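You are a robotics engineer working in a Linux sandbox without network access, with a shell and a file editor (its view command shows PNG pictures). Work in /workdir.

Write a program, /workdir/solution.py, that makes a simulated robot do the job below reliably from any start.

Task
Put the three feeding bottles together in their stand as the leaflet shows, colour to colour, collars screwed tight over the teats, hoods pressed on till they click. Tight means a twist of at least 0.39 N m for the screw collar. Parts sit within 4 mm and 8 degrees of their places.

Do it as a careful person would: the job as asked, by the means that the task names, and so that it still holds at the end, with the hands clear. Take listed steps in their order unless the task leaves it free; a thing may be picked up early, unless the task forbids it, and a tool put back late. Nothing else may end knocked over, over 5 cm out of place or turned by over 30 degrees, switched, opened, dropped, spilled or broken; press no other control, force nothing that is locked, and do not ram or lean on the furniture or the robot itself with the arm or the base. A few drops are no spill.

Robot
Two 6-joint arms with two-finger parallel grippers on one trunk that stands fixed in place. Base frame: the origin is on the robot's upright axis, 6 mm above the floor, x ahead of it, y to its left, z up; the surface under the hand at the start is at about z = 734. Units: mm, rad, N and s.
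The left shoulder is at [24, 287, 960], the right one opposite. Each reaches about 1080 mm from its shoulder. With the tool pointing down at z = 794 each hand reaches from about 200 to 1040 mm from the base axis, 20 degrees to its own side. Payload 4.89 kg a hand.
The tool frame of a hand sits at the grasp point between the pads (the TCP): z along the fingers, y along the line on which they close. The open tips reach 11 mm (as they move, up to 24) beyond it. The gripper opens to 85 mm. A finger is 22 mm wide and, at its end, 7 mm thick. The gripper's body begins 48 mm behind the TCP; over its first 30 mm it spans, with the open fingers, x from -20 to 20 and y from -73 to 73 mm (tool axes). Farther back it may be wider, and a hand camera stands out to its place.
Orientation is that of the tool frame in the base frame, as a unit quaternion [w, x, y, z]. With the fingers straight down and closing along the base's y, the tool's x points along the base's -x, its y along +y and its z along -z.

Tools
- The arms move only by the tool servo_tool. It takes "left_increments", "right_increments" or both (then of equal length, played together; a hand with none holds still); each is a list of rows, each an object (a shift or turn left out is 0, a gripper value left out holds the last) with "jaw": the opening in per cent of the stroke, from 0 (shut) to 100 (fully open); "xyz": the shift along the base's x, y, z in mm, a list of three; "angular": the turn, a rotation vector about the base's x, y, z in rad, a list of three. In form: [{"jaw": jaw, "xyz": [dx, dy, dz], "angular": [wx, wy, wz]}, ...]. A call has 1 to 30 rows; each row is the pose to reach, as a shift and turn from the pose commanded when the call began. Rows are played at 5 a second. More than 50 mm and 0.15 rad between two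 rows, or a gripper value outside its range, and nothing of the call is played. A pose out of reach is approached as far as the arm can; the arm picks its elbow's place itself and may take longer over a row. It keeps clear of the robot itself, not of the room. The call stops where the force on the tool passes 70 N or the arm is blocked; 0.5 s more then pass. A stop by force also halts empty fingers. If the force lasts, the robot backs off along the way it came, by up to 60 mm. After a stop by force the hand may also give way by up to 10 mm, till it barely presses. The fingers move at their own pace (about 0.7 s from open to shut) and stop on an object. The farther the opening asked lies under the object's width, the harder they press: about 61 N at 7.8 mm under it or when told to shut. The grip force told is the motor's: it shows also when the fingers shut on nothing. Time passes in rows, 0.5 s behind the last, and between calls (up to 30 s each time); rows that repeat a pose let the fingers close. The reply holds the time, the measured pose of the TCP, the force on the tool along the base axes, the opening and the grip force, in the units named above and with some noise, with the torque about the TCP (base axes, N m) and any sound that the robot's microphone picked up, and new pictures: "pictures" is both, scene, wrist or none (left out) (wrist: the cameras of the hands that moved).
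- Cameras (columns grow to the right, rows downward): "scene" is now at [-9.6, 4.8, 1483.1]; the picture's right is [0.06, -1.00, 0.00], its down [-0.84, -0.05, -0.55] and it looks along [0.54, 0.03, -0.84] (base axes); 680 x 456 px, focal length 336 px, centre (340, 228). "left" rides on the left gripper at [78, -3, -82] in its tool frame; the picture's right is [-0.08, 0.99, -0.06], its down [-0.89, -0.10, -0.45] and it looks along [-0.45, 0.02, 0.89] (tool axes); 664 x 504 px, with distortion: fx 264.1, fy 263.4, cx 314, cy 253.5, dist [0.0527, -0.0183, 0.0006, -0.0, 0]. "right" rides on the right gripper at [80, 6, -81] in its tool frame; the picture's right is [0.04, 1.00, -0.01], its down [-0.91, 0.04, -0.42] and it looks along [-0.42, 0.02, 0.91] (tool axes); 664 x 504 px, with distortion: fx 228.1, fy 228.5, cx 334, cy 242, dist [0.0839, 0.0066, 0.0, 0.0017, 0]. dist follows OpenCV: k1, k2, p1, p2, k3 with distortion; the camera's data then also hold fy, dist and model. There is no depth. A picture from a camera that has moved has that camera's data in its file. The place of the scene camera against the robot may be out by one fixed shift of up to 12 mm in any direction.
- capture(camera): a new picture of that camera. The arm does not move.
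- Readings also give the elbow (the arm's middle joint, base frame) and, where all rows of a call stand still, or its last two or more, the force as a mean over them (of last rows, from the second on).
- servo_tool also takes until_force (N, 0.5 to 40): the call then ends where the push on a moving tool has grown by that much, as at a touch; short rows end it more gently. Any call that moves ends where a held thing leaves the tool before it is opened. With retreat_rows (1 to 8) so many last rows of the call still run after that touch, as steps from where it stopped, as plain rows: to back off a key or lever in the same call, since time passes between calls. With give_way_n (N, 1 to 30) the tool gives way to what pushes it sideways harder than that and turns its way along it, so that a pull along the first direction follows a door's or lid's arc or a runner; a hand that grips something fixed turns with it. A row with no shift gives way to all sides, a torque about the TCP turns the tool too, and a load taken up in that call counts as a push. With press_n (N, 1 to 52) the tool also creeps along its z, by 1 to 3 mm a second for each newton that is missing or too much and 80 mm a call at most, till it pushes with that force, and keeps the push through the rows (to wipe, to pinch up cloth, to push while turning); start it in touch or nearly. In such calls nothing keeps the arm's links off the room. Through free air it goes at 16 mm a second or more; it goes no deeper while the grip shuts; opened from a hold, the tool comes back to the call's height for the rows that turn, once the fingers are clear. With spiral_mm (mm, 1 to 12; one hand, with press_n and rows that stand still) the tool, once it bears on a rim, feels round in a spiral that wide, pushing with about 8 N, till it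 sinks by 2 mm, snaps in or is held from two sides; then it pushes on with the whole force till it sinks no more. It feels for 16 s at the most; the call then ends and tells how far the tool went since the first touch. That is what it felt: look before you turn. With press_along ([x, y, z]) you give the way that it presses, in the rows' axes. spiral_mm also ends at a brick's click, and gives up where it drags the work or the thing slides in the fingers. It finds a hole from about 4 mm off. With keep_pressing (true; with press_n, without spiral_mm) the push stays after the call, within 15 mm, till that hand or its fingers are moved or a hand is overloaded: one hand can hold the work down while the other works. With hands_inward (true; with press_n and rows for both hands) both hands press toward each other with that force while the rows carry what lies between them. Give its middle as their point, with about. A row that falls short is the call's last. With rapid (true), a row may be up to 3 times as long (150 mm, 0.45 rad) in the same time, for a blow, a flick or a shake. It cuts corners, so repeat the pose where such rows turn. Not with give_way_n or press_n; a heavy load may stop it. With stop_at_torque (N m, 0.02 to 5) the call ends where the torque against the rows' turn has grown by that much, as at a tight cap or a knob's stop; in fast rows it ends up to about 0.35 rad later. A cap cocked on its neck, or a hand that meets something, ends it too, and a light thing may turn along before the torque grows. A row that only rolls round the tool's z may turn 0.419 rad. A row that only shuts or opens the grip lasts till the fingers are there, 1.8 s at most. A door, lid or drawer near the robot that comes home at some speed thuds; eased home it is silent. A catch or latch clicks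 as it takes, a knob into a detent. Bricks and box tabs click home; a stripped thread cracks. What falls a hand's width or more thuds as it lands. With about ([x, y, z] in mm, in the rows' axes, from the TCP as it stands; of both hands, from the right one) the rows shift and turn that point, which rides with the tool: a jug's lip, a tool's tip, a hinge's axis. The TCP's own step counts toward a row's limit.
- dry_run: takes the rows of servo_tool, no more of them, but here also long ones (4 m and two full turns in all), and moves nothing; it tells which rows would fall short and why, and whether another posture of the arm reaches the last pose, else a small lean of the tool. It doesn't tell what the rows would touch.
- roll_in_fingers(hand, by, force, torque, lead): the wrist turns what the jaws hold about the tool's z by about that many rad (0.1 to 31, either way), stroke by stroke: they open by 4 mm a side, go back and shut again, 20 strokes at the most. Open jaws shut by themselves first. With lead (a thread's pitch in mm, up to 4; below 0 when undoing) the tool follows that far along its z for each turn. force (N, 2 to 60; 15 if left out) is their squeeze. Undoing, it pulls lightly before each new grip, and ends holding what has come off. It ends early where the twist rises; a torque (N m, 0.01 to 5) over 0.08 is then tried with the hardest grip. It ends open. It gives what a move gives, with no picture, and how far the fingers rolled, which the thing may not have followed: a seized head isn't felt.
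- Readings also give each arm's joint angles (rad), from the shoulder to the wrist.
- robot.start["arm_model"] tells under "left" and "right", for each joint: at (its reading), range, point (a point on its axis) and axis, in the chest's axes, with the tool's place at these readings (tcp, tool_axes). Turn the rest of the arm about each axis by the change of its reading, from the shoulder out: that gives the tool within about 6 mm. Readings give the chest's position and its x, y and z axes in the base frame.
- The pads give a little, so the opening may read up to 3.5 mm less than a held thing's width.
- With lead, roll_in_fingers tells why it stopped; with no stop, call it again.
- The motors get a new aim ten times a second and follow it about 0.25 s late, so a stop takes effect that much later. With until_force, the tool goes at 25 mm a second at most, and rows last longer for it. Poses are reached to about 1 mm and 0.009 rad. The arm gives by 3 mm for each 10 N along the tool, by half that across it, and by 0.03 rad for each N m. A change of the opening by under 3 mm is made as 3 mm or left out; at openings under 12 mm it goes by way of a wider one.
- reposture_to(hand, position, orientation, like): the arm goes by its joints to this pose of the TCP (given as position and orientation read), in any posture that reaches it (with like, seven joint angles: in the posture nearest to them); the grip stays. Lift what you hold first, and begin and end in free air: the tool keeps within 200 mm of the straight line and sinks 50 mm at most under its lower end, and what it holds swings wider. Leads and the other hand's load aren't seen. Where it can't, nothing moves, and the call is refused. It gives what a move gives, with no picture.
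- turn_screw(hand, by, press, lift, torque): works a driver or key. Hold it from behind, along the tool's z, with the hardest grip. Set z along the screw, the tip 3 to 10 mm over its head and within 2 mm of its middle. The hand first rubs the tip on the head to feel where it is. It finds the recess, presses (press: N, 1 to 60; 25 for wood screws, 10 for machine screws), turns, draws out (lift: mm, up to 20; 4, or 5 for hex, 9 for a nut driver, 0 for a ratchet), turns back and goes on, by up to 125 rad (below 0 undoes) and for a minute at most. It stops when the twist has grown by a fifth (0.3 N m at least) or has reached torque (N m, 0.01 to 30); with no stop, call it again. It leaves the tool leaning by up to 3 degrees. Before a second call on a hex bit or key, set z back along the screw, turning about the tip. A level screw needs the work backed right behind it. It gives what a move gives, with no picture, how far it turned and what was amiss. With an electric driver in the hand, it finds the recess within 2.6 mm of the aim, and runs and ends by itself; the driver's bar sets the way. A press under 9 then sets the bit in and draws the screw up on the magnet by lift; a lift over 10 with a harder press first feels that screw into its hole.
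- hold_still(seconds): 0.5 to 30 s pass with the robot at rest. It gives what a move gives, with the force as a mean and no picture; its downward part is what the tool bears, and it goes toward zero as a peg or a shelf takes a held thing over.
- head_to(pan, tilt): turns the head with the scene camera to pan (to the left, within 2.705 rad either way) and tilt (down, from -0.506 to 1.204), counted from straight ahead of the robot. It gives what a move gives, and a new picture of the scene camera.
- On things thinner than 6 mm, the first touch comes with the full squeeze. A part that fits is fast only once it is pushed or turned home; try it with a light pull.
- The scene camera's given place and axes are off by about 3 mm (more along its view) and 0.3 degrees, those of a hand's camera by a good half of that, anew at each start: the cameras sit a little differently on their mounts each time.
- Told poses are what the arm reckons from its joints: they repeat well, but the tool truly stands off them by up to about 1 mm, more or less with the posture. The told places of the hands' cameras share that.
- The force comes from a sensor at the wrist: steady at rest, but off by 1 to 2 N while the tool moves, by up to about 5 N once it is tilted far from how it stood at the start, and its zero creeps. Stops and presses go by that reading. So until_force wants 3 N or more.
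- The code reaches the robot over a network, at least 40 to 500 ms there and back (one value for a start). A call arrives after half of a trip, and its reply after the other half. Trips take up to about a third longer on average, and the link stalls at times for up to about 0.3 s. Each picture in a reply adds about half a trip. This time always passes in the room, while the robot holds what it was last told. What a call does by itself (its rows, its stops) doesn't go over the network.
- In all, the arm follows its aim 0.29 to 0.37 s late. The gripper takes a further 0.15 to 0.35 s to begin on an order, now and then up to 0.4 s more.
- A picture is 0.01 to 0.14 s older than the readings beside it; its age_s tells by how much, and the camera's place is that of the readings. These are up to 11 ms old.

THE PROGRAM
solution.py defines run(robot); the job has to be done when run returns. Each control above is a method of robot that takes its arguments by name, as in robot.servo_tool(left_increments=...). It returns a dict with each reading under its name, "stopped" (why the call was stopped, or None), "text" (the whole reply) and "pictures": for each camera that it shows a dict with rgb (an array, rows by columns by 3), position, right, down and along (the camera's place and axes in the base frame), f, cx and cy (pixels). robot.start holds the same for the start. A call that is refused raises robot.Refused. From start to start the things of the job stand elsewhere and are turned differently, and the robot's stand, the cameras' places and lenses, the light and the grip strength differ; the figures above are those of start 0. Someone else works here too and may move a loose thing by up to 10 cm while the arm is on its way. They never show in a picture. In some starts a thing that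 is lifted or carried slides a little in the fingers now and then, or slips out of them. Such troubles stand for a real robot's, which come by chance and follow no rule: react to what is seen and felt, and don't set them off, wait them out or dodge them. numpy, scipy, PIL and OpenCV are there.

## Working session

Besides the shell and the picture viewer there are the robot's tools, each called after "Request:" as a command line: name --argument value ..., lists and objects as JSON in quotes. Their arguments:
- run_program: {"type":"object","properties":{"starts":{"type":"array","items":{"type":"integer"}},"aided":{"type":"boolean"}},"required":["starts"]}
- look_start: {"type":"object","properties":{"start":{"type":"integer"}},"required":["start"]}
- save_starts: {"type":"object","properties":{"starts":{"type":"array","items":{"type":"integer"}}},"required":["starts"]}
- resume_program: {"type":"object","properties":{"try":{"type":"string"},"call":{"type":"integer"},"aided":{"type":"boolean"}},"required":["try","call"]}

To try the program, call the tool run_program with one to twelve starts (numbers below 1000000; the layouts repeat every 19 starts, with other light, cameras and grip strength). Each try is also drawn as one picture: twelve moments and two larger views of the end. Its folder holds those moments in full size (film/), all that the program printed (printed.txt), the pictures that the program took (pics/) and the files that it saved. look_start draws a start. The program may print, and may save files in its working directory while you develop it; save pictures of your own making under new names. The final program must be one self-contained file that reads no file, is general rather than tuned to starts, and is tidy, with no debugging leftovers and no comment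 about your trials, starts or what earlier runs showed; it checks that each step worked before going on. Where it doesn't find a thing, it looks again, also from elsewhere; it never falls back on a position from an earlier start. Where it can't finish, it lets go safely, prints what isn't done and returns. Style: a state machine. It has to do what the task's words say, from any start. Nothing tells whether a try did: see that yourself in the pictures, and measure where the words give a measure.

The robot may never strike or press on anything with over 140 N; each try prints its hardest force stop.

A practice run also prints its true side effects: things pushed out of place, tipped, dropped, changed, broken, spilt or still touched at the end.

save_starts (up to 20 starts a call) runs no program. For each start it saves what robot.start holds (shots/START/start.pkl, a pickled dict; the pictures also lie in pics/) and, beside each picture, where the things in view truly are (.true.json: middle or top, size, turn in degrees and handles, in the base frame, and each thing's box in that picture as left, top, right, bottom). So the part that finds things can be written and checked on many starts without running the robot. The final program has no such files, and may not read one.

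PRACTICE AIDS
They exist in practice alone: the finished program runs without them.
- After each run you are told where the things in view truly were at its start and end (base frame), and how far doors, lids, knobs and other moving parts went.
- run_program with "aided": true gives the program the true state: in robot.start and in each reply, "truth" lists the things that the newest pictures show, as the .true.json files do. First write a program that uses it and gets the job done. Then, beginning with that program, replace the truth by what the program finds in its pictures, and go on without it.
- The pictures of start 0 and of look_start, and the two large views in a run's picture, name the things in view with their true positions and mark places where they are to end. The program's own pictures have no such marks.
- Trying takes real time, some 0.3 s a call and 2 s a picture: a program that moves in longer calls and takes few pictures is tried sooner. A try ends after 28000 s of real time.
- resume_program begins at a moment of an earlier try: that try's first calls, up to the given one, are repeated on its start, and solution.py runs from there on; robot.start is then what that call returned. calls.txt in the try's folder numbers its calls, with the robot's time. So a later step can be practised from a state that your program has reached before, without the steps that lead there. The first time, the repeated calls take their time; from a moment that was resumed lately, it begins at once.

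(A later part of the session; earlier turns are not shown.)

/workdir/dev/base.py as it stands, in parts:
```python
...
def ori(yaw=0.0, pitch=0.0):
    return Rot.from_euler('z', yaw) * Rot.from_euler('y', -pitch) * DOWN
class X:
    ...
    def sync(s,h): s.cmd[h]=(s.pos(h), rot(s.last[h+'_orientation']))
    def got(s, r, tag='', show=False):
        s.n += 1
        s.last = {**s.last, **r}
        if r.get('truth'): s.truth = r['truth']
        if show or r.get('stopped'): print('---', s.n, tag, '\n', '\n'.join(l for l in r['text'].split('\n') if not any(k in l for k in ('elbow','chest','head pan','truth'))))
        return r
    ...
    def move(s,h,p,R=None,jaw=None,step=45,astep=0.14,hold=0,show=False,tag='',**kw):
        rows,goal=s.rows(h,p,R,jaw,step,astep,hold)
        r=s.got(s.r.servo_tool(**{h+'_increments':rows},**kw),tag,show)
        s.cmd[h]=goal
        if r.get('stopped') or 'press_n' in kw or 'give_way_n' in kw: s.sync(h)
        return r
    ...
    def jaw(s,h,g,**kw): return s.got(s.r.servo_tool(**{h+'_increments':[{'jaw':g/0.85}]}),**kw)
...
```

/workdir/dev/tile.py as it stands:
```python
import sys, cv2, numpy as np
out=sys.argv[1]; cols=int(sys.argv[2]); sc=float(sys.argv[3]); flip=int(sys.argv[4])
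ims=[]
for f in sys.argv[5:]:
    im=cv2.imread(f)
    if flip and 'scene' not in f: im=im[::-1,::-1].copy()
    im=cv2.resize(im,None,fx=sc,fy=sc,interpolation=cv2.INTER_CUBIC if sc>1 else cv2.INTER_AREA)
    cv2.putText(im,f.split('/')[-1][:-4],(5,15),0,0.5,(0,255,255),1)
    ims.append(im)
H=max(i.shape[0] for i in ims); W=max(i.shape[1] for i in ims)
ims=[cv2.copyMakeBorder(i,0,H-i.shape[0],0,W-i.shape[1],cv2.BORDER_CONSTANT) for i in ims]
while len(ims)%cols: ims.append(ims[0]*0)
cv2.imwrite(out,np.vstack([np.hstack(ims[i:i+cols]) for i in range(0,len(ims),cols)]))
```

View /workdir/pics/a.png

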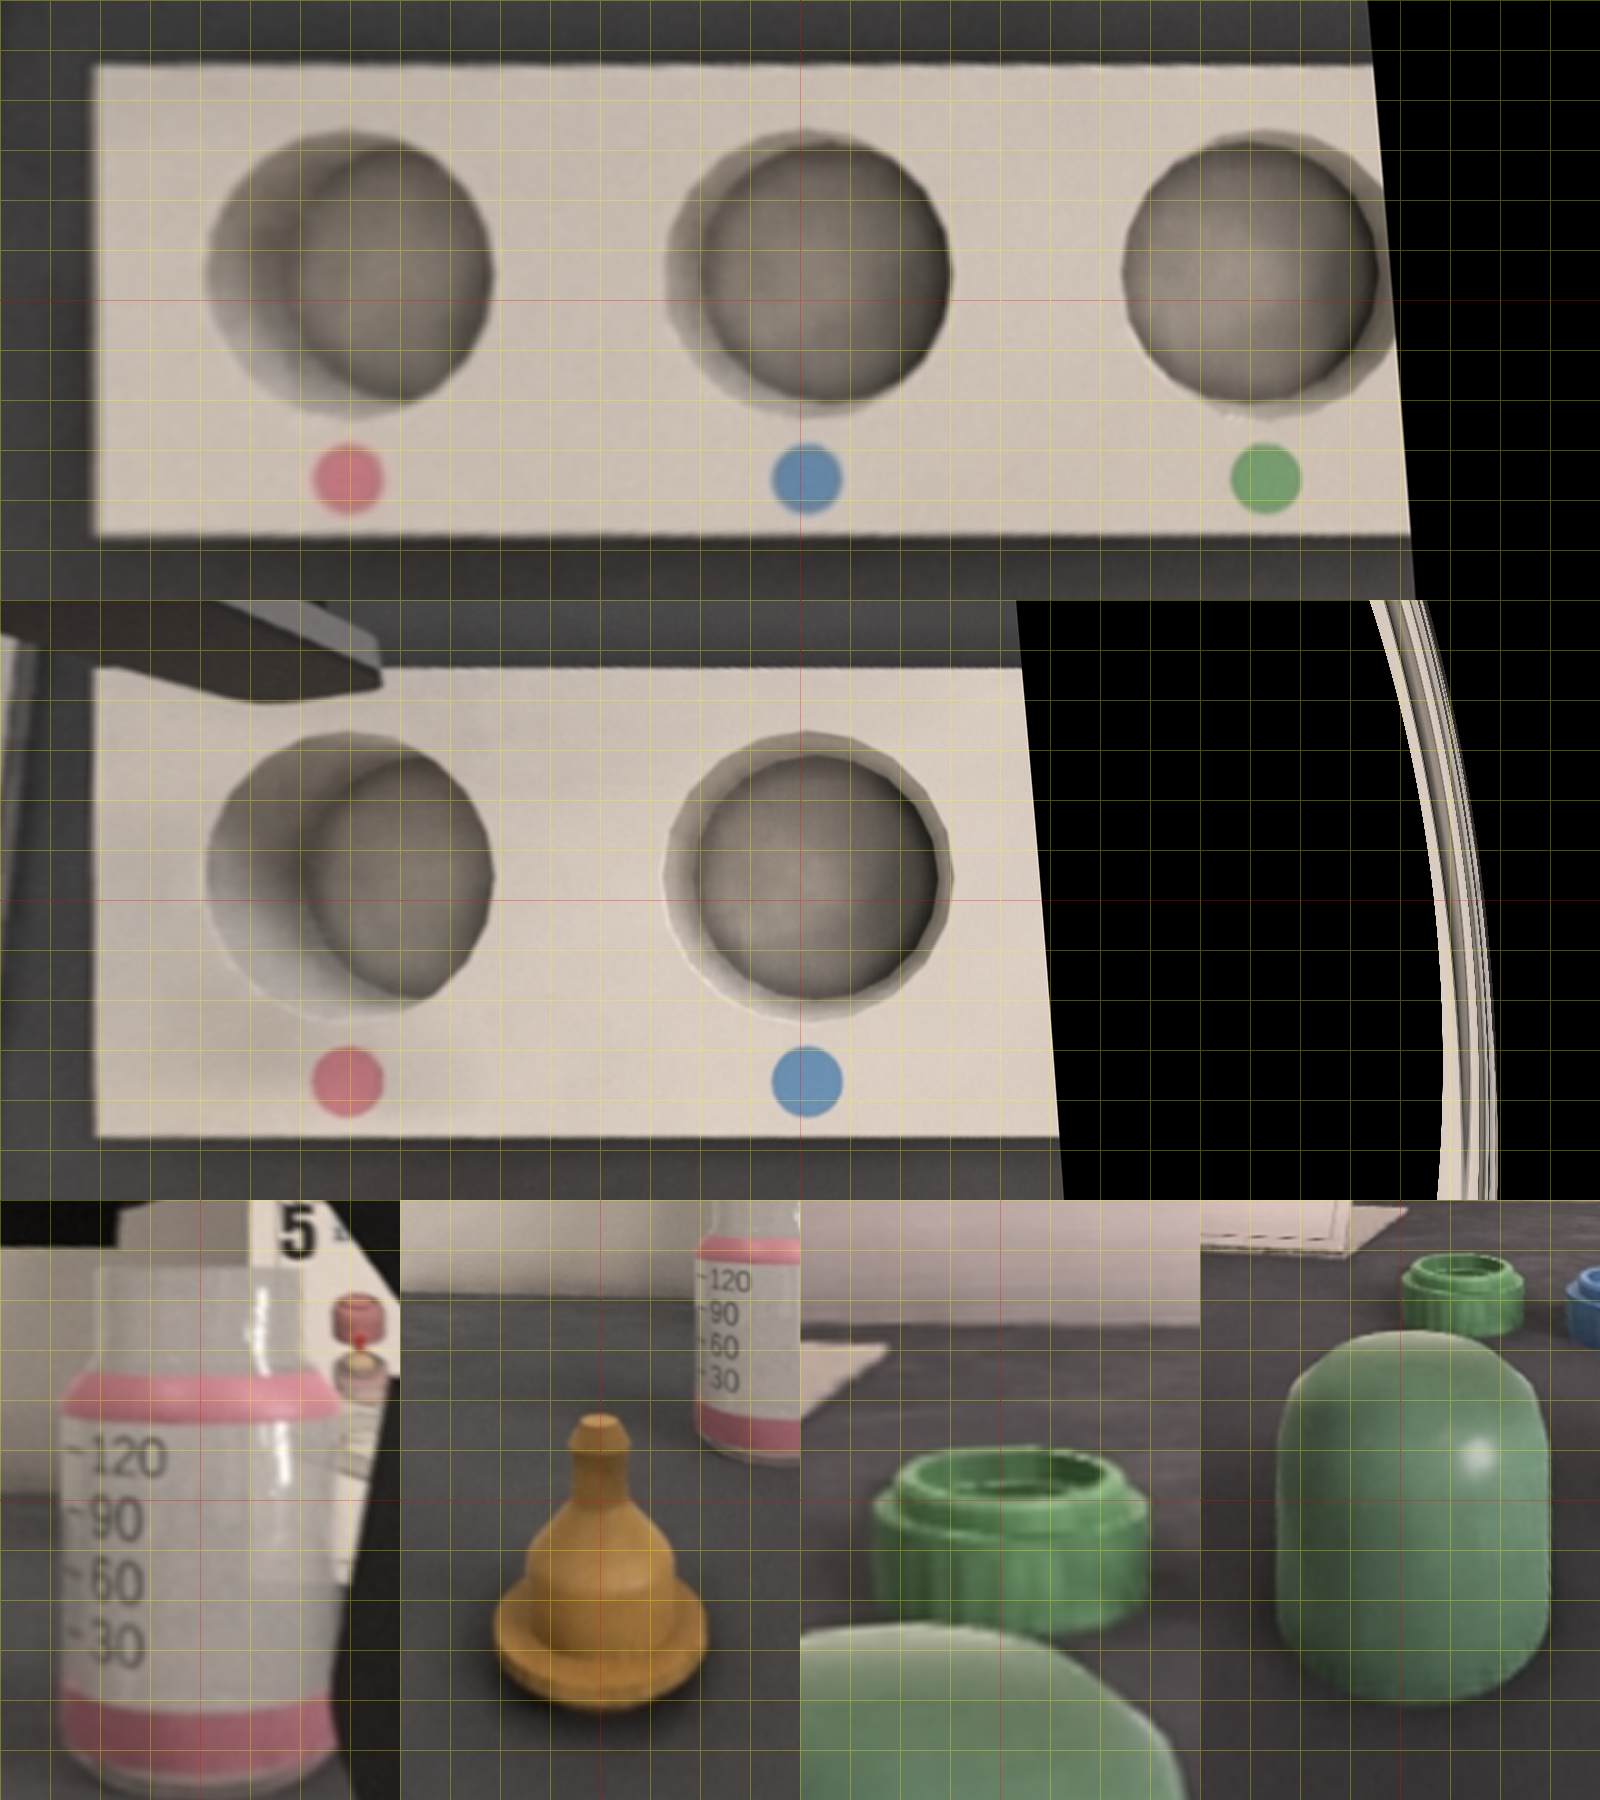

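```bash
cd /workdir; cat >> dev/base.py <<'E'
    def say(s,h,tag=''):
        r=s.last
        extra=[l for l in r['text'].split('\n') if not l.startswith(('time','left_','right_','chest','head pan','truth')) and 'joints allow' not in l]
        print(s.n,tag,'t',r['time'],'p',r[h+'_position'],'F',r[h+'_contact_force'],'T',r[h+'_torque'],'gap',r[h+'_finger_gap'],r[h+'_gripper_force'],'j7',r[h+'_joint angles'][6],r['stopped'],extra)
    def near(s,xy,rad=40):
        r=s.got(s.r.capture(camera='scene'))
        for t in s.truth:
            if np.hypot(t['centre'][0]-xy[0],t['centre'][1]-xy[1])<rad or 'stand' in t['name']: print('    ',t['name'],t['centre'],t['yaw'],t['tilt'],t['foot_top_z'])
E
sed -i "s/if show or r.get('stopped'):/if show:/" dev/base.py
cat dev/base.py > solution.py; cat >> solution.py <<'E'
def run(robot):
    x=X(robot); L='left'; R='right'
    a=np.radians(172); ex=np.array([np.cos(a),np.sin(a)]); ey=np.array([-np.sin(a),np.cos(a)])
    W=np.array([534,12])+5.07*ey; Z=734
    x.move(L,[339,105,900],ori(0,0))
    x.move(L,[339,105,Z+101],pictures='wrist',hold=1); x.say(L,'at bottle')
    x.jaw(L,0); x.say(L,'grip')
    x.move(L,[339,105,Z+230],pictures='wrist',hold=2); x.say(L,'lift')
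    x.move(L,[*W,Z+230]); x.move(L,[*W,Z+140],pictures='wrist',hold=2); x.say(L,'above')
    x.move(L,[*W,Z+95],step=5,until_force=5,pictures='wrist'); x.say(L,'down')
    x.jaw(L,60); x.say(L,'open')
    x.move(L,[*W,Z+200]); x.move(L,[424,200,Z+200]); x.near(W)
    x.move(L,[424,200,Z+33],pictures='wrist',hold=1); x.say(L,'at teat')
    for g in (35,31,28,25,22):
        x.jaw(L,g); x.say(L,'grip %d'%g)
    x.move(L,[424,200,Z+200],pictures='wrist',hold=2); x.say(L,'lift')
    x.move(L,[*W,Z+200]); x.move(L,[*W,Z+150],pictures='wrist',hold=2); x.say(L,'above')
    x.move(L,[*W,Z+120],step=2,until_force=4,pictures='wrist'); x.say(L,'down')
    x.jaw(L,60); x.say(L,'open')
    x.move(L,[*W,Z+200],pictures='wrist'); x.move(L,[500,300,Z+250]); x.near(W)
    x.move(R,[552,-280,Z+150],ori(-1.2,0),jaw=75)
    x.move(R,[552,-280,Z+23],pictures='wrist',hold=1); x.say(R,'at collar')
    x.jaw(R,0); x.say(R,'grip')
    x.move(R,[552,-280,Z+220],pictures='wrist',hold=2); x.say(R,'lift')
    x.move(R,[*W,Z+220],ori(1.5,0)); x.move(R,[*W,Z+175],ori(3.0,0),pictures='wrist',hold=2); x.say(R,'above')
    x.move(R,[*W,Z+100],step=3,until_force=4,pictures='wrist'); x.say(R,'down')
    x.near(W)
    for k in range(10):
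        x.move(R,x.cmd[R][0],Rot.from_euler('z',-0.5)*x.cmd[R][1],press_n=10); x.say(R,'turn'); x.near(W)
E
```

```text
(no output)
```

Request:
run_program --starts '[0]' --aided true

```text
start 0: the program ran to its end; ended at 98 s after 53 calls; force stops 0; side effects: wr collar blue is still touched; picture: runs/003_start0/film.png
truly, at the start (base frame, mm): bottle stand middle [534.0, 12.0, 748.0], turned 172.0 degrees; feeding bottle middle [672.0, 296.0, 782.0], turned -142.0 degrees; latex teat middle [550.0, 357.0, 757.0], turned -112.0 degrees; feeding bottle middle [339.0, 105.0, 782.0], turned 34.0 degrees; latex teat middle [301.0, -246.0, 757.0], turned 156.0 degrees; feeding bottle middle [439.0, 453.0, 782.0], turned -79.0 degrees; latex teat middle [424.0, 200.0, 757.0], turned -118.0 degrees; screw collar middle [291.0, -327.0, 745.0], turned -127.0 degrees; teat hood middle [617.0, 125.0, 757.0], turned -6.0 degrees; screw collar middle [552.0, -280.0, 745.0], turned 87.0 degrees; teat hood middle [414.0, -285.0, 757.0], turned -34.0 degrees; screw collar middle [580.0, -211.0, 745.0], turned 10.0 degrees; teat hood middle [408.0, -178.0, 757.0], turned 141.0 degrees; bottle leaflet middle [840.0, 25.0, 866.0], turned -105.0 degrees
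truly, at the end (base frame, mm): bottle stand middle [534.0, 12.0, 748.0], turned 172.0 degrees; feeding bottle middle [672.0, 296.0, 782.0], turned -142.0 degrees; latex teat middle [550.0, 357.0, 757.0], turned -112.0 degrees; feeding bottle middle [534.0, 8.0, 788.0], turned 24.0 degrees; latex teat middle [301.0, -246.0, 757.0], turned 156.0 degrees; feeding bottle middle [439.0, 453.0, 782.0], turned -79.0 degrees; latex teat middle [533.0, 8.0, 854.0], turned -127.0 degrees; screw collar middle [291.0, -327.0, 745.0], turned -127.0 degrees; teat hood middle [617.0, 125.0, 757.0], turned -6.0 degrees; screw collar middle [534.0, 8.0, 841.0], turned 41.0 degrees; teat hood middle [414.0, -285.0, 757.0], turned -34.0 degrees; screw collar middle [580.0, -211.0, 745.0], turned 10.0 degrees; teat hood middle [408.0, -178.0, 757.0], turned 141.0 degrees; bottle leaflet middle [840.0, 25.0, 866.0], turned -105.0 degrees
119.0 0 [831.0, 854.0]
40 turn t 82.3 p [533.9, 7.6, 854.5] F [-0.1, -0.3, 9.7] T [0.15, -0.15, 0.06] gap 53.6 59.3 j7 -0.48 None []
     bottle stand [534.0, 12.0, 748.0] 172.0 0 [734.0, 762.0]
     feeding bottle [534.0, 7.0, 788.0] 28.0 0 [740.0, 836.0]
     latex teat [533.0, 8.0, 854.0] -123.0 0 [830.0, 877.0]
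     screw collar [534.0, 7.0, 842.0] -147.0 0 [831.0, 854.0]
42 turn t 84.8 p [533.8, 7.7, 854.3] F [0.8, -1.2, 10.4] T [0.03, -0.08, 0.06] gap 53.6 59.4 j7 0.023 None []
     bottle stand [534.0, 12.0, 748.0] 172.0 0 [734.0, 762.0]
     feeding bottle [534.0, 7.0, 788.0] 27.0 0 [740.0, 836.0]
     latex teat [533.0, 8.0, 854.0] -124.0 0 [830.0, 877.0]
     screw collar [533.0, 7.0, 842.0] -176.0 0 [830.0, 854.0]
44 turn t 87.2 p [533.6, 7.6, 854.0] F [0.9, -1.1, 8.3] T [0.04, 0.12, 0.04] gap 53.6 59.3 j7 0.525 None []
     bottle stand [534.0, 12.0, 748.0] 172.0 0 [734.0, 762.0]
     feeding bottle [533.0, 7.0, 788.0] 27.0 0 [740.0, 836.0]
     latex teat [533.0, 8.0, 854.0] -125.0 0 [830.0, 877.0]
     screw collar [533.0, 7.0, 842.0] 155.0 0 [830.0, 854.0]
46 turn t 89.7 p [533.3, 7.6, 854.0] F [0.2, -0.6, 8.5] T [-0.02, 0.02, 0.05] gap 53.6 59.1 j7 1.025 None []
     bottle stand [534.0, 12.0, 748.0] 172.0 0 [734.0, 762.0]
     feeding bottle [533.0, 8.0, 788.0] 26.0 0 [740.0, 836.0]
     latex teat [533.0, 8.0, 854.0] -125.0 0 [830.0, 877.0]
     screw collar [533.0, 8.0, 842.0] 127.0 0 [830.0, 853.0]
48 turn t 92.1 p [533.6, 7.6, 853.8] F [-1.5, -1.7, 8.5] T [0.09, 0.02, 0.04] gap 53.6 59.4 j7 1.524 None []
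     bottle stand [534.0, 12.0, 748.0] 172.0 0 [734.0, 762.0]
     feeding bottle [534.0, 8.0, 788.0] 25.0 0 [740.0, 836.0]
     latex teat [533.0, 9.0, 854.0] -126.0 0 [830.0, 877.0]
     screw collar [534.0, 8.0, 841.0] 98.0 0 [830.0, 853.0]
50 turn t 94.5 p [533.5, 7.6, 853.5] F [-0.5, -1.5, 8.5] T [0.03, 0.2, 0.06] gap 53.6 58.9 j7 2.023 None []
     bottle stand [534.0, 12.0, 748.0] 172.0 0 [734.0, 762.0]
     feeding bottle [534.0, 8.0, 788.0] 25.0 0 [740.0, 836.0]
     latex teat [533.0, 9.0, 854.0] -127.0 0 [830.0, 877.0]
     screw collar [534.0, 8.0, 841.0] 69.0 0 [829.0, 853.0]
52 turn t 97.1 p [533.6, 7.9, 853.1] F [-0.9, -0.7, 8.3] T [0.13, 0.15, 0.05] gap 53.6 59.9 j7 2.522 None []
     bottle stand [534.0, 12.0, 748.0] 172.0 0 [734.0, 762.0]
     feeding bottle [534.0, 8.0, 788.0] 24.0 0 [740.0, 836.0]
     latex teat [533.0, 8.0, 854.0] -127.0 0 [830.0, 877.0]
     screw collar [534.0, 8.0, 841.0] 41.0 0 [829.0, 853.0]
```

```bash
cd /workdir; D=$(ls -d runs/* | tail -1); echo $D; ls $D/pics/*.png | xargs -n1 basename | tr '\n' ' '; cut -c1-400 $D/printed.txt | head -42
```

```text
runs/003_start0
000_left.png 000_right.png 000_scene.png 002_left.png 005_left.png 007_left.png 009_left.png 014_scene.png 015_left.png 022_left.png 025_left.png 026_left.png 029_left.png 032_scene.png 034_right.png 037_right.png 040_right.png 041_right.png 043_scene.png 045_scene.png 047_scene.png 049_scene.png 051_scene.png 053_scene.png 055_scene.png 057_scene.png 059_scene.png 061_scene.png 063_scene.png 2 at bottle t 3.9 p [338.8, 105.1, 835.5] F [-0.1, -0.2, 0.3] T [0.03, -0.01, 0.01] gap 85.2 0.1 j7 0.522 None []
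3 grip t 6.4 p [338.8, 105.1, 835.8] F [-0.2, -0.2, 0.8] T [0.02, -0.01, 0.0] gap 41.7 60.2 j7 0.522 None []
4 lift t 8.4 p [338.6, 105.4, 964.1] F [-0.4, 0.0, -0.3] T [0.0, -0.04, -0.03] gap 41.7 60.8 j7 0.522 None []
6 above t 12.4 p [533.2, 7.1, 873.6] F [-0.2, -0.1, 0.0] T [0.01, -0.01, 0.0] gap 41.7 60.3 j7 0.503 None []
7 down t 15.4 p [533.7, 6.6, 841.6] F [0.4, 0.1, 0.8] T [-0.04, -0.04, 0.01] gap 41.7 60.5 j7 0.503 stopped in row 9 (left hand): the force on the tool changed by as much as was asked; the commanded pose now lies on the row's line, as far along as the tool got ["stopped in row 9 (left hand): the force on the tool changed by as much as was asked; the commanded pose now lies on the row's line, as fa
8 open t 17.2 p [533.5, 6.6, 841.7] F [0.1, 0.0, 0.5] T [-0.01, 0.01, 0.0] gap 60.0 0.0 j7 0.503 None []
     bottle stand [534.0, 12.0, 748.0] 172.0 0 [734.0, 762.0]
     feeding bottle [534.0, 7.0, 788.0] 34.0 0 [740.0, 836.0]
12 at teat t 23.5 p [423.5, 200.4, 767.0] F [0.0, 0.3, 0.4] T [-0.03, 0.01, 0.0] gap 60.0 0.1 j7 0.222 None []
13 grip 35 t 25.5 p [423.5, 200.3, 767.1] F [-0.1, 0.4, 0.4] T [-0.04, -0.01, 0.0] gap 35.2 0.1 j7 0.222 None []
14 grip 31 t 27.4 p [423.5, 200.3, 767.1] F [0.0, 0.3, 0.4] T [-0.04, 0.0, 0.0] gap 31.3 0.1 j7 0.222 None []
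15 grip 28 t 29.2 p [423.5, 200.3, 767.1] F [-0.2, 0.2, 0.0] T [-0.02, -0.01, 0.0] gap 28.4 0.5 j7 0.222 None []
16 grip 25 t 30.8 p [423.5, 200.3, 767.4] F [0.0, 0.3, 0.6] T [-0.02, 0.02, -0.01] gap 25.2 4.3 j7 0.222 None []
17 grip 22 t 32.2 p [423.5, 200.3, 767.5] F [-0.1, 0.4, 0.6] T [-0.02, 0.0, 0.0] gap 24.0 7.7 j7 0.222 None []
18 lift t 34.4 p [423.5, 200.3, 934.2] F [0.0, 0.4, -0.1] T [-0.05, 0.01, -0.03] gap 24.0 7.4 j7 0.222 None []
20 above t 38.4 p [532.6, 7.6, 883.5] F [-0.1, 0.1, 0.3] T [-0.02, -0.01, 0.0] gap 24.0 7.8 j7 0.501 None []
21 down t 42.1 p [532.7, 7.8, 863.8] F [0.3, 0.2, 0.9] T [-0.06, 0.05, 0.01] gap 24.0 8.0 j7 0.501 stopped in row 13 (left hand): the force on the tool changed by as much as was asked; the commanded pose now lies on the row's line, as far along as the tool got ["stopped in row 13 (left hand): the force on the tool changed by as much as was asked; the commanded pose now lies on the row's line, as f
22 open t 44.1 p [532.7, 7.8, 863.8] F [0.2, 0.4, 0.2] T [-0.06, 0.04, 0.0] gap 60.0 0.1 j7 0.501 None []
     bottle stand [534.0, 12.0, 748.0] 172.0 0 [734.0, 762.0]
     feeding bottle [534.0, 7.0, 788.0] 34.0 0 [740.0, 836.0]
     latex teat [533.0, 8.0, 854.0] -118.0 0 [830.0, 877.0]
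27 at collar t 53.4 p [551.9, -280.1, 757.4] F [-0.2, -0.6, 1.1] T [0.1, -0.03, 0.0] gap 75.1 0.0 j7 1.213 None []
28 grip t 56.0 p [552.0, -280.1, 757.7] F [-0.2, -0.8, 1.1] T [0.1, -0.04, 0.01] gap 53.6 59.3 j7 1.213 None []
29 lift t 58.4 p [551.6, -280.3, 954.2] F [-0.1, -0.1, -0.4] T [0.02, -0.02, -0.01] gap 53.6 59.2 j7 1.213 None []
31 above t 67.2 p [532.9, 6.9, 908.9] F [0.3, -0.1, 0.1] T [0.01, 0.04, 0.02] gap 53.6 59.6 j7 -2.477 None []
32 down t 72.4 p [533.4, 7.0, 855.7] F [0.1, -0.3, 0.4] T [0.03, 0.02, 0.01] gap 53.6 59.6 j7 -2.475 stopped in row 20 (right hand): the force on the tool changed by as much as was asked; the commanded pose now lies on the row's line, as far along as the tool got ["stopped in row 20 (right hand): the force on the tool changed by as much as was asked; the commanded pose now lies on the row's line, 
     bottle stand [534.0, 12.0, 748.0] 172.0 0 [734.0, 762.0]
     feeding bottle [533.0, 7.0, 788.0] 34.0 0 [740.0, 836.0]
     latex teat [533.0, 8.0, 854.0] -117.0 0 [830.0, 878.0]
     screw collar [534.0, 7.0, 843.0] -33.0 0 [832.0, 855.0]
34 turn t 74.9 p [533.6, 7.7, 855.3] F [-0.4, 0.1, 9.5] T [0.04, 0.1, 0.05] gap 53.6 59.1 j7 -1.979 None []
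     bottle stand [534.0, 12.0, 748.0] 172.0 0 [734.0, 762.0]
     feeding bottle [534.0, 7.0, 788.0] 30.0 0 [740.0, 836.0]
     latex teat [534.0, 8.0, 854.0] -121.0 0 [830.0, 877.0]
     screw collar [534.0, 7.0, 843.0] -62.0 0 [831.0, 855.0]
36 turn t 77.3 p [533.7, 7.5, 855.1] F [0.5, -0.6, 8.4] T [0.0, -0.08, 0.04] gap 53.6 59.8 j7 -1.48 None []
     bottle stand [534.0, 12.0, 748.0] 172.0 0 [734.0, 762.0]
     feeding bottle [534.0, 7.0, 788.0] 30.0 0 [740.0, 836.0]
     latex teat [533.0, 8.0, 854.0] -122.0 0 [830.0, 877.0]
     screw collar [534.0, 7.0, 843.0] -90.0 0 [831.0, 855.0]
38 turn t 79.7 p [533.7, 7.5, 854.9] F [0.1, -1.2, 7.4] T [0.04, -0.19, 0.03] gap 53.6 59.3 j7 -0.979 None []
     bottle stand [534.0, 12.0, 748.0] 172.0 0 [734.0, 762.0]
```

```bash
cd /workdir; cp -r runs/003_start0/pics keep/r003; P=keep/r003; python3 dev/tile.py pics/a.png 4 0.7 1 $P/002_left.png $P/005_left.png $P/007_left.png $P/009_left.png $P/015_left.png $P/022_left.png $P/025_left.png $P/029_left.png $P/034_right.png $P/037_right.png $P/040_right.png $P/041_right.png
sed -i "s/,r\['stopped'\],extra)/,[e[:150] for e in extra])/" dev/base.py
cat dev/base.py > solution.py; cat >> solution.py <<'E'
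def run(robot):
    x=X(robot); L='left'; R='right'
    W=np.array([533.5,7.5]); Z=734
    for j in range(3):
        x.jaw(R,65)
        for k in range(2): x.move(R,x.cmd[R][0],Rot.from_euler('z',2.5)*x.cmd[R][1],astep=0.4); 
        x.say(R,'back')
        x.jaw(R,0); x.say(R,'grip')
        for k in range(5):
            x.move(R,x.cmd[R][0],Rot.from_euler('z',-1.0)*x.cmd[R][1],press_n=10,astep=0.3); x.say(R,'turn'); x.near(W)
E
```

```text
(no output)
```

View /workdir/pics/a.png

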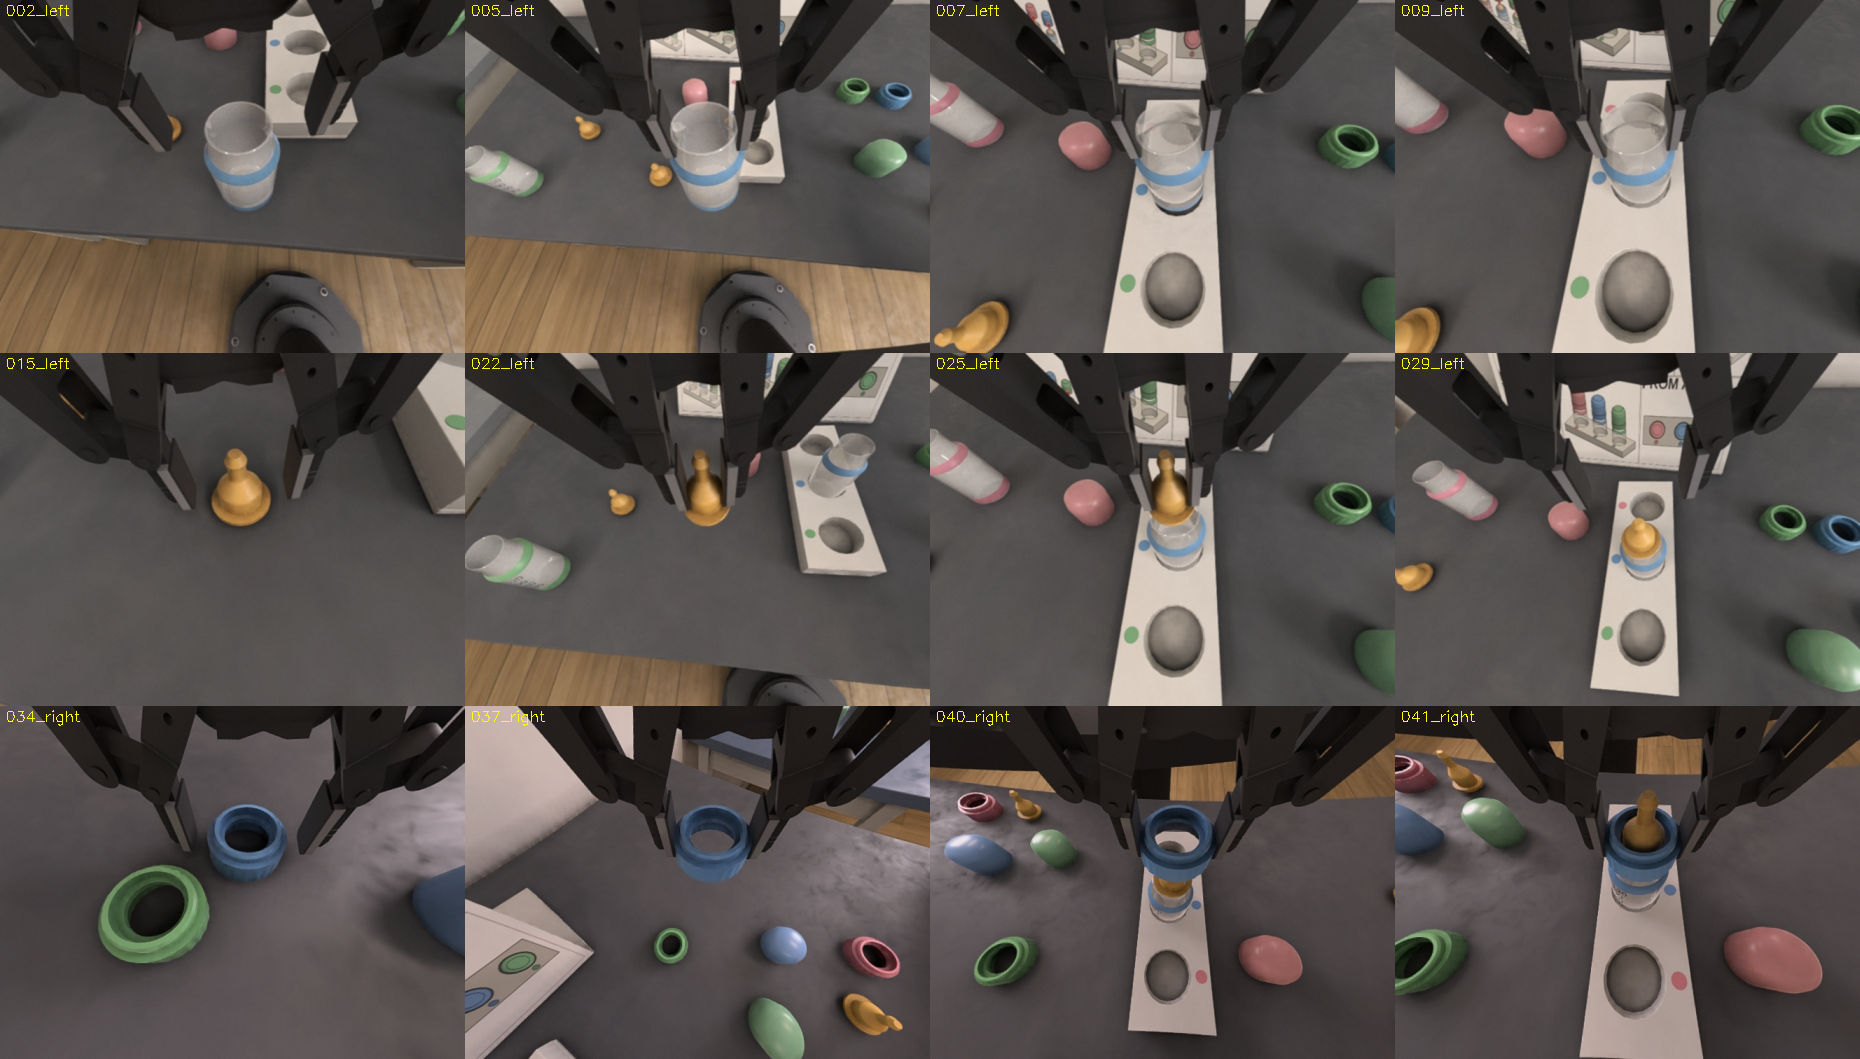

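Request:
resume_program --try "003_start0" --call 53 --aided true

```text
start 0: the program ran to its end; ended at 162 s after 42 calls; force stops 0; side effects: wr collar blue is still touched; picture: runs/004_start0/film.png
truly, at the start (base frame, mm): bottle stand middle [534.0, 12.0, 748.0], turned 172.0 degrees; feeding bottle middle [672.0, 296.0, 782.0], turned -142.0 degrees; latex teat middle [550.0, 357.0, 757.0], turned -112.0 degrees; feeding bottle middle [339.0, 105.0, 782.0], turned 34.0 degrees; latex teat middle [301.0, -246.0, 757.0], turned 156.0 degrees; feeding bottle middle [439.0, 453.0, 782.0], turned -79.0 degrees; latex teat middle [424.0, 200.0, 757.0], turned -118.0 degrees; screw collar middle [291.0, -327.0, 745.0], turned -127.0 degrees; teat hood middle [617.0, 125.0, 757.0], turned -6.0 degrees; screw collar middle [552.0, -280.0, 745.0], turned 87.0 degrees; teat hood middle [414.0, -285.0, 757.0], turned -34.0 degrees; screw collar middle [580.0, -211.0, 745.0], turned 10.0 degrees; teat hood middle [408.0, -178.0, 757.0], turned 141.0 degrees; bottle leaflet middle [840.0, 25.0, 866.0], turned -105.0 degrees
truly, at the end (base frame, mm): bottle stand middle [534.0, 12.0, 748.0], turned 172.0 degrees; feeding bottle middle [672.0, 296.0, 782.0], turned -142.0 degrees; latex teat middle [550.0, 357.0, 757.0], turned -112.0 degrees; feeding bottle middle [534.0, 7.0, 788.0], turned 111.0 degrees; latex teat middle [301.0, -246.0, 757.0], turned 156.0 degrees; feeding bottle middle [439.0, 453.0, 782.0], turned -79.0 degrees; latex teat middle [533.0, 7.0, 853.0], turned -41.0 degrees; screw collar middle [291.0, -327.0, 745.0], turned -127.0 degrees; teat hood middle [617.0, 125.0, 757.0], turned -6.0 degrees;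 screw collar middle [534.0, 7.0, 836.0], turned -98.0 degrees; teat hood middle [414.0, -285.0, 757.0], turned -34.0 degrees; screw collar middle [580.0, -211.0, 745.0], turned 10.0 degrees; teat hood middle [408.0, -178.0, 757.0], turned 141.0 degrees; bottle leaflet middle [840.0, 25.0, 866.0], turned -105.0 degrees
2.0]
     feeding bottle [534.0, 7.0, 788.0] 6.0 0 [740.0, 836.0]
     latex teat [534.0, 8.0, 854.0] -145.0 0 [830.0, 877.0]
     screw collar [534.0, 8.0, 837.0] -114.0 0 [825.0, 849.0]
27 turn t 139.7 p [534.5, 8.1, 840.1] F [2.6, 1.1, 9.6] T [0.05, -0.35, 0.05] gap 54.1 60.2 j7 2.52 []
     bottle stand [534.0, 12.0, 748.0] 172.0 0 [734.0, 762.0]
     feeding bottle [534.0, 8.0, 788.0] -4.0 0 [740.0, 837.0]
     latex teat [534.0, 8.0, 854.0] -156.0 0 [830.0, 877.0]
     screw collar [534.0, 8.0, 836.0] -172.0 0 [825.0, 848.0]
31 back t 147.1 p [533.5, 7.2, 835.4] F [-0.3, -0.2, -0.4] T [0.03, -0.05, 0.01] gap 64.8 0.1 j7 -2.478 []
32 grip t 149.5 p [533.5, 7.2, 835.6] F [-0.3, 0.1, 0.1] T [-0.03, -0.04, 0.0] gap 54.4 60.0 j7 -2.477 []
33 turn t 151.4 p [533.4, 7.5, 835.1] F [0.0, -1.8, 7.7] T [0.08, 0.02, 0.06] gap 54.4 59.9 j7 -1.48 []
     bottle stand [534.0, 12.0, 748.0] 172.0 0 [734.0, 762.0]
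     feeding bottle [534.0, 7.0, 788.0] -40.0 0 [740.0, 836.0]
     latex teat [534.0, 8.0, 853.0] 168.0 0 [830.0, 877.0]
     screw collar [534.0, 7.0, 836.0] 131.0 0 [824.0, 848.0]
35 turn t 153.8 p [533.8, 7.2, 834.7] F [-1.0, -1.7, 10.9] T [0.08, 0.08, 0.07] gap 54.4 59.6 j7 -0.483 []
     bottle stand [534.0, 12.0, 748.0] 172.0 0 [734.0, 762.0]
     feeding bottle [534.0, 7.0, 788.0] -81.0 0 [740.0, 836.0]
     latex teat [534.0, 7.0, 853.0] 127.0 0 [830.0, 877.0]
     screw collar [534.0, 7.0, 836.0] 74.0 0 [824.0, 848.0]
37 turn t 156.2 p [534.3, 8.0, 834.9] F [1.3, 0.3, 10.2] T [0.08, -0.09, 0.08] gap 54.4 60.0 j7 0.52 []
     bottle stand [534.0, 12.0, 748.0] 172.0 0 [734.0, 762.0]
     feeding bottle [534.0, 8.0, 788.0] -137.0 0 [740.0, 836.0]
     latex teat [535.0, 7.0, 853.0] 72.0 0 [830.0, 877.0]
     screw collar [534.0, 8.0, 836.0] 17.0 0 [824.0, 848.0]
39 turn t 158.7 p [533.6, 7.3, 834.9] F [0.5, -1.7, 10.3] T [0.02, -0.07, 0.08] gap 54.4 60.0 j7 1.522 []
     bottle stand [534.0, 12.0, 748.0] 172.0 0 [734.0, 762.0]
     feeding bottle [534.0, 7.0, 788.0] 167.0 0 [740.0, 836.0]
     latex teat [534.0, 7.0, 853.0] 16.0 0 [830.0, 877.0]
     screw collar [534.0, 7.0, 836.0] -41.0 0 [824.0, 848.0]
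41 turn t 161.1 p [533.2, 7.1, 834.9] F [-0.4, -1.0, 11.1] T [-0.03, 0.04, 0.08] gap 54.4 59.9 j7 2.524 []
     bottle stand [534.0, 12.0, 748.0] 172.0 0 [734.0, 762.0]
     feeding bottle [534.0, 7.0, 788.0] 111.0 0 [740.0, 836.0]
     latex teat [533.0, 7.0, 853.0] -41.0 0 [830.0, 877.0]
     screw collar [534.0, 7.0, 836.0] -98.0 0 [824.0, 848.0]
```

```bash
cd /workdir; D=$(ls -d runs/* | tail -1); echo $D; grep -v -e 'stand' -e 'latex' $D/printed.txt | cut -c1-200 | head -32
```

```text
runs/004_start0
3 back t 104.5 p [533.2, 7.5, 849.2] F [0.0, -0.4, 0.0] T [0.08, -0.01, 0.01] gap 65.6 0.0 j7 -2.475 []
4 grip t 106.8 p [533.4, 7.4, 849.2] F [0.2, -0.3, 0.2] T [0.05, 0.03, 0.0] gap 54.1 60.0 j7 -2.473 []
5 turn t 108.6 p [533.7, 7.4, 848.6] F [-0.9, -1.3, 9.2] T [-0.01, 0.16, 0.04] gap 54.1 60.0 j7 -1.475 []
     feeding bottle [534.0, 7.0, 788.0] 20.0 0 [740.0, 836.0]
     screw collar [534.0, 7.0, 841.0] -17.0 0 [829.0, 852.0]
7 turn t 111.1 p [533.4, 7.8, 848.1] F [0.3, -1.8, 8.5] T [0.08, 0.05, 0.04] gap 54.1 60.0 j7 -0.476 []
     feeding bottle [534.0, 7.0, 788.0] 18.0 0 [740.0, 837.0]
     screw collar [533.0, 7.0, 840.0] -74.0 1 [828.0, 852.0]
9 turn t 113.7 p [533.4, 7.5, 847.6] F [0.8, -1.4, 8.7] T [0.05, -0.01, 0.04] gap 54.1 60.2 j7 0.522 []
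     feeding bottle [533.0, 7.0, 788.0] 17.0 0 [740.0, 836.0]
     screw collar [533.0, 7.0, 840.0] -131.0 0 [828.0, 851.0]
11 turn t 116.1 p [533.5, 7.5, 847.1] F [-0.2, -1.9, 11.0] T [0.04, 0.01, 0.05] gap 54.1 59.6 j7 1.522 []
     feeding bottle [533.0, 7.0, 788.0] 16.0 0 [740.0, 836.0]
     screw collar [533.0, 8.0, 839.0] 172.0 0 [827.0, 851.0]
13 turn t 118.5 p [533.5, 7.8, 846.6] F [-0.5, -1.6, 10.5] T [0.02, -0.03, 0.04] gap 54.1 60.0 j7 2.522 []
     feeding bottle [534.0, 8.0, 788.0] 15.0 0 [740.0, 836.0]
     screw collar [534.0, 8.0, 839.0] 115.0 0 [827.0, 850.0]
17 back t 126.0 p [533.5, 7.1, 842.3] F [-0.2, -0.8, -0.4] T [0.13, -0.06, 0.02] gap 65.6 0.0 j7 -2.473 []
18 grip t 128.2 p [533.6, 7.0, 842.5] F [0.0, -0.5, -0.5] T [0.09, -0.01, 0.02] gap 54.1 60.0 j7 -2.473 []
19 turn t 130.0 p [533.6, 6.8, 842.0] F [0.6, -1.7, 9.1] T [-0.13, 0.14, 0.04] gap 54.1 60.3 j7 -1.478 []
     feeding bottle [534.0, 7.0, 788.0] 10.0 1 [740.0, 837.0]
     screw collar [533.0, 7.0, 838.0] 58.0 1 [826.0, 851.0]
21 turn t 132.5 p [534.0, 7.7, 840.9] F [-1.0, -1.3, 8.7] T [0.02, 0.09, 0.05] gap 54.1 59.8 j7 -0.478 []
     feeding bottle [534.0, 7.0, 788.0] 9.0 0 [740.0, 836.0]
     screw collar [534.0, 8.0, 838.0] 0.0 0 [826.0, 850.0]
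23 turn t 134.9 p [533.9, 7.8, 840.4] F [-1.4, 0.2, 10.3] T [0.22, 0.13, 0.03] gap 54.1 60.2 j7 0.518 []
     feeding bottle [534.0, 7.0, 788.0] 7.0 0 [740.0, 836.0]
     screw collar [534.0, 8.0, 837.0] -57.0 0 [825.0, 849.0]
25 turn t 137.3 p [534.3, 7.9, 840.4] F [-0.7, -1.0, 10.1] T [0.12, -0.23, 0.02] gap 54.1 60.3 j7 1.524 []
     feeding bottle [534.0, 7.0, 788.0] 6.0 0 [740.0, 836.0]
     screw collar [534.0, 8.0, 837.0] -114.0 0 [825.0, 849.0]
27 turn t 139.7 p [534.5, 8.1, 840.1] F [2.6, 1.1, 9.6] T [0.05, -0.35, 0.05] gap 54.1 60.2 j7 2.52 []
```

View /workdir/runs/004_start0/film.png

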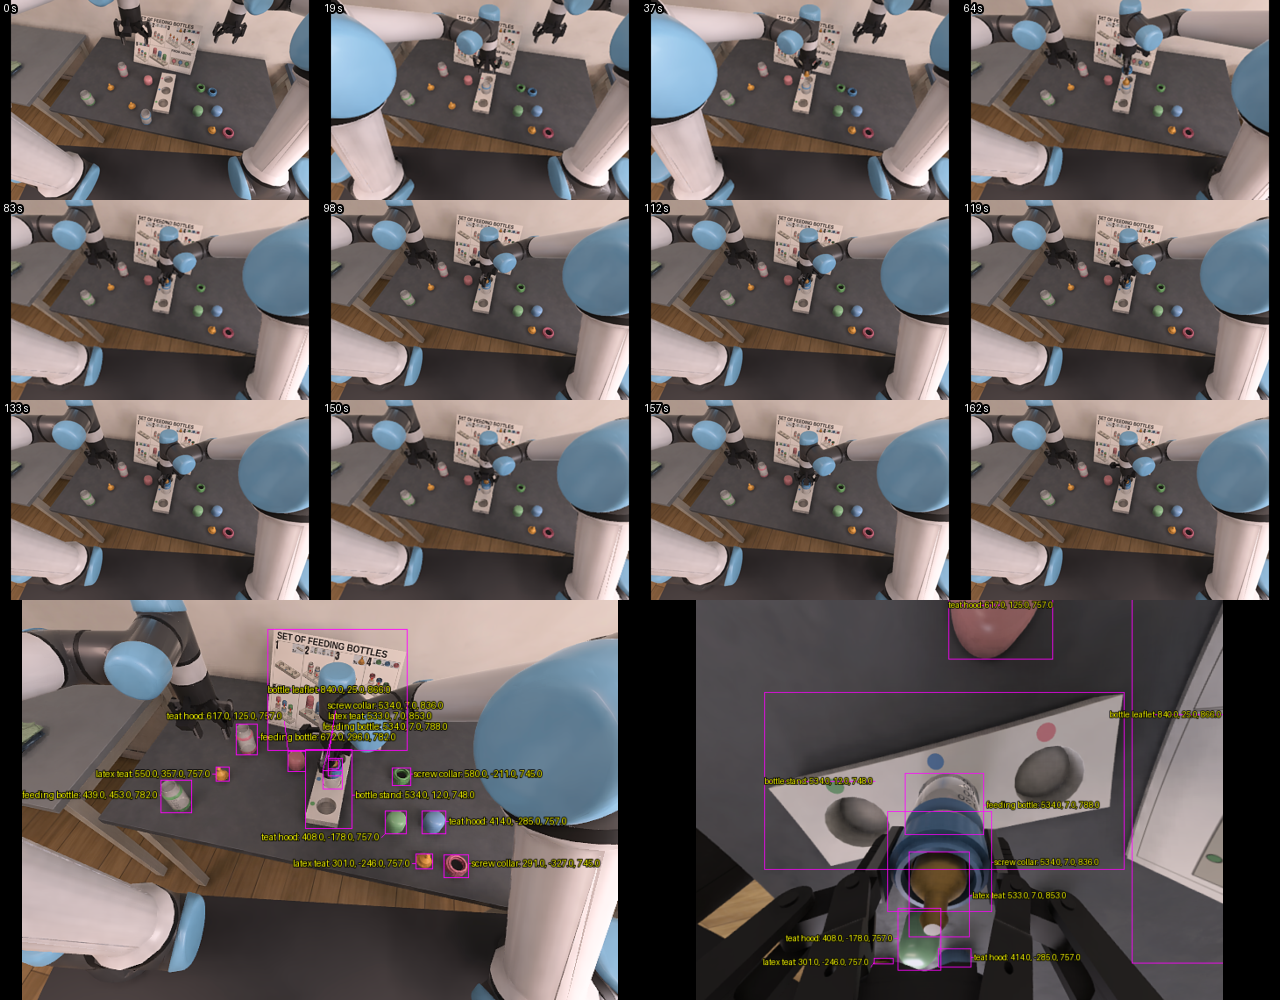

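```bash
cd /workdir; tail -3 runs/004_start0/calls.txt
cat dev/base.py > solution.py; cat >> solution.py <<'E'
def run(robot):
    x=X(robot); L='left'; R='right'
    W=np.array([533.6,7.3]); Z=734
    x.jaw(R,65); x.sync(R)
    x.move(R,[*W,Z+200],ori(np.radians(-98+45),0),astep=0.14); x.say(R,'up')
    Rh=ori(np.radians(-98),np.radians(65)); ax=Rh.apply([0,0,1]); P=np.array([*W,Z+55])-8*ax
    x.move(L,P-80*ax+[0,0,100],Rh); x.say(L,'pre')
    x.move(L,P-80*ax,Rh,jaw=75,hold=1,pictures='both'); x.say(L,'pre')
    x.move(L,P,Rh,step=20,hold=1,pictures='both'); x.say(L,'at'); print(x.last['left_joint angles'],P)
    x.jaw(L,0); x.say(L,'grip'); x.near(W)
    x.move(R,[*W,Z+112],step=20,hold=1,pictures='both'); x.say(R,'down')
    x.jaw(R,0); x.say(R,'grip'); x.near(W)
    for k in range(16):
        x.move(R,x.cmd[R][0],Rot.from_euler('z',-0.15)*x.cmd[R][1],astep=0.05,hold=2); x.say(R,'turn'); x.say(L,'   '); x.near(W)
E
```

```text
93 159.1 s capture
94 161.1 s servo_tool
95 161.5 s capture
```

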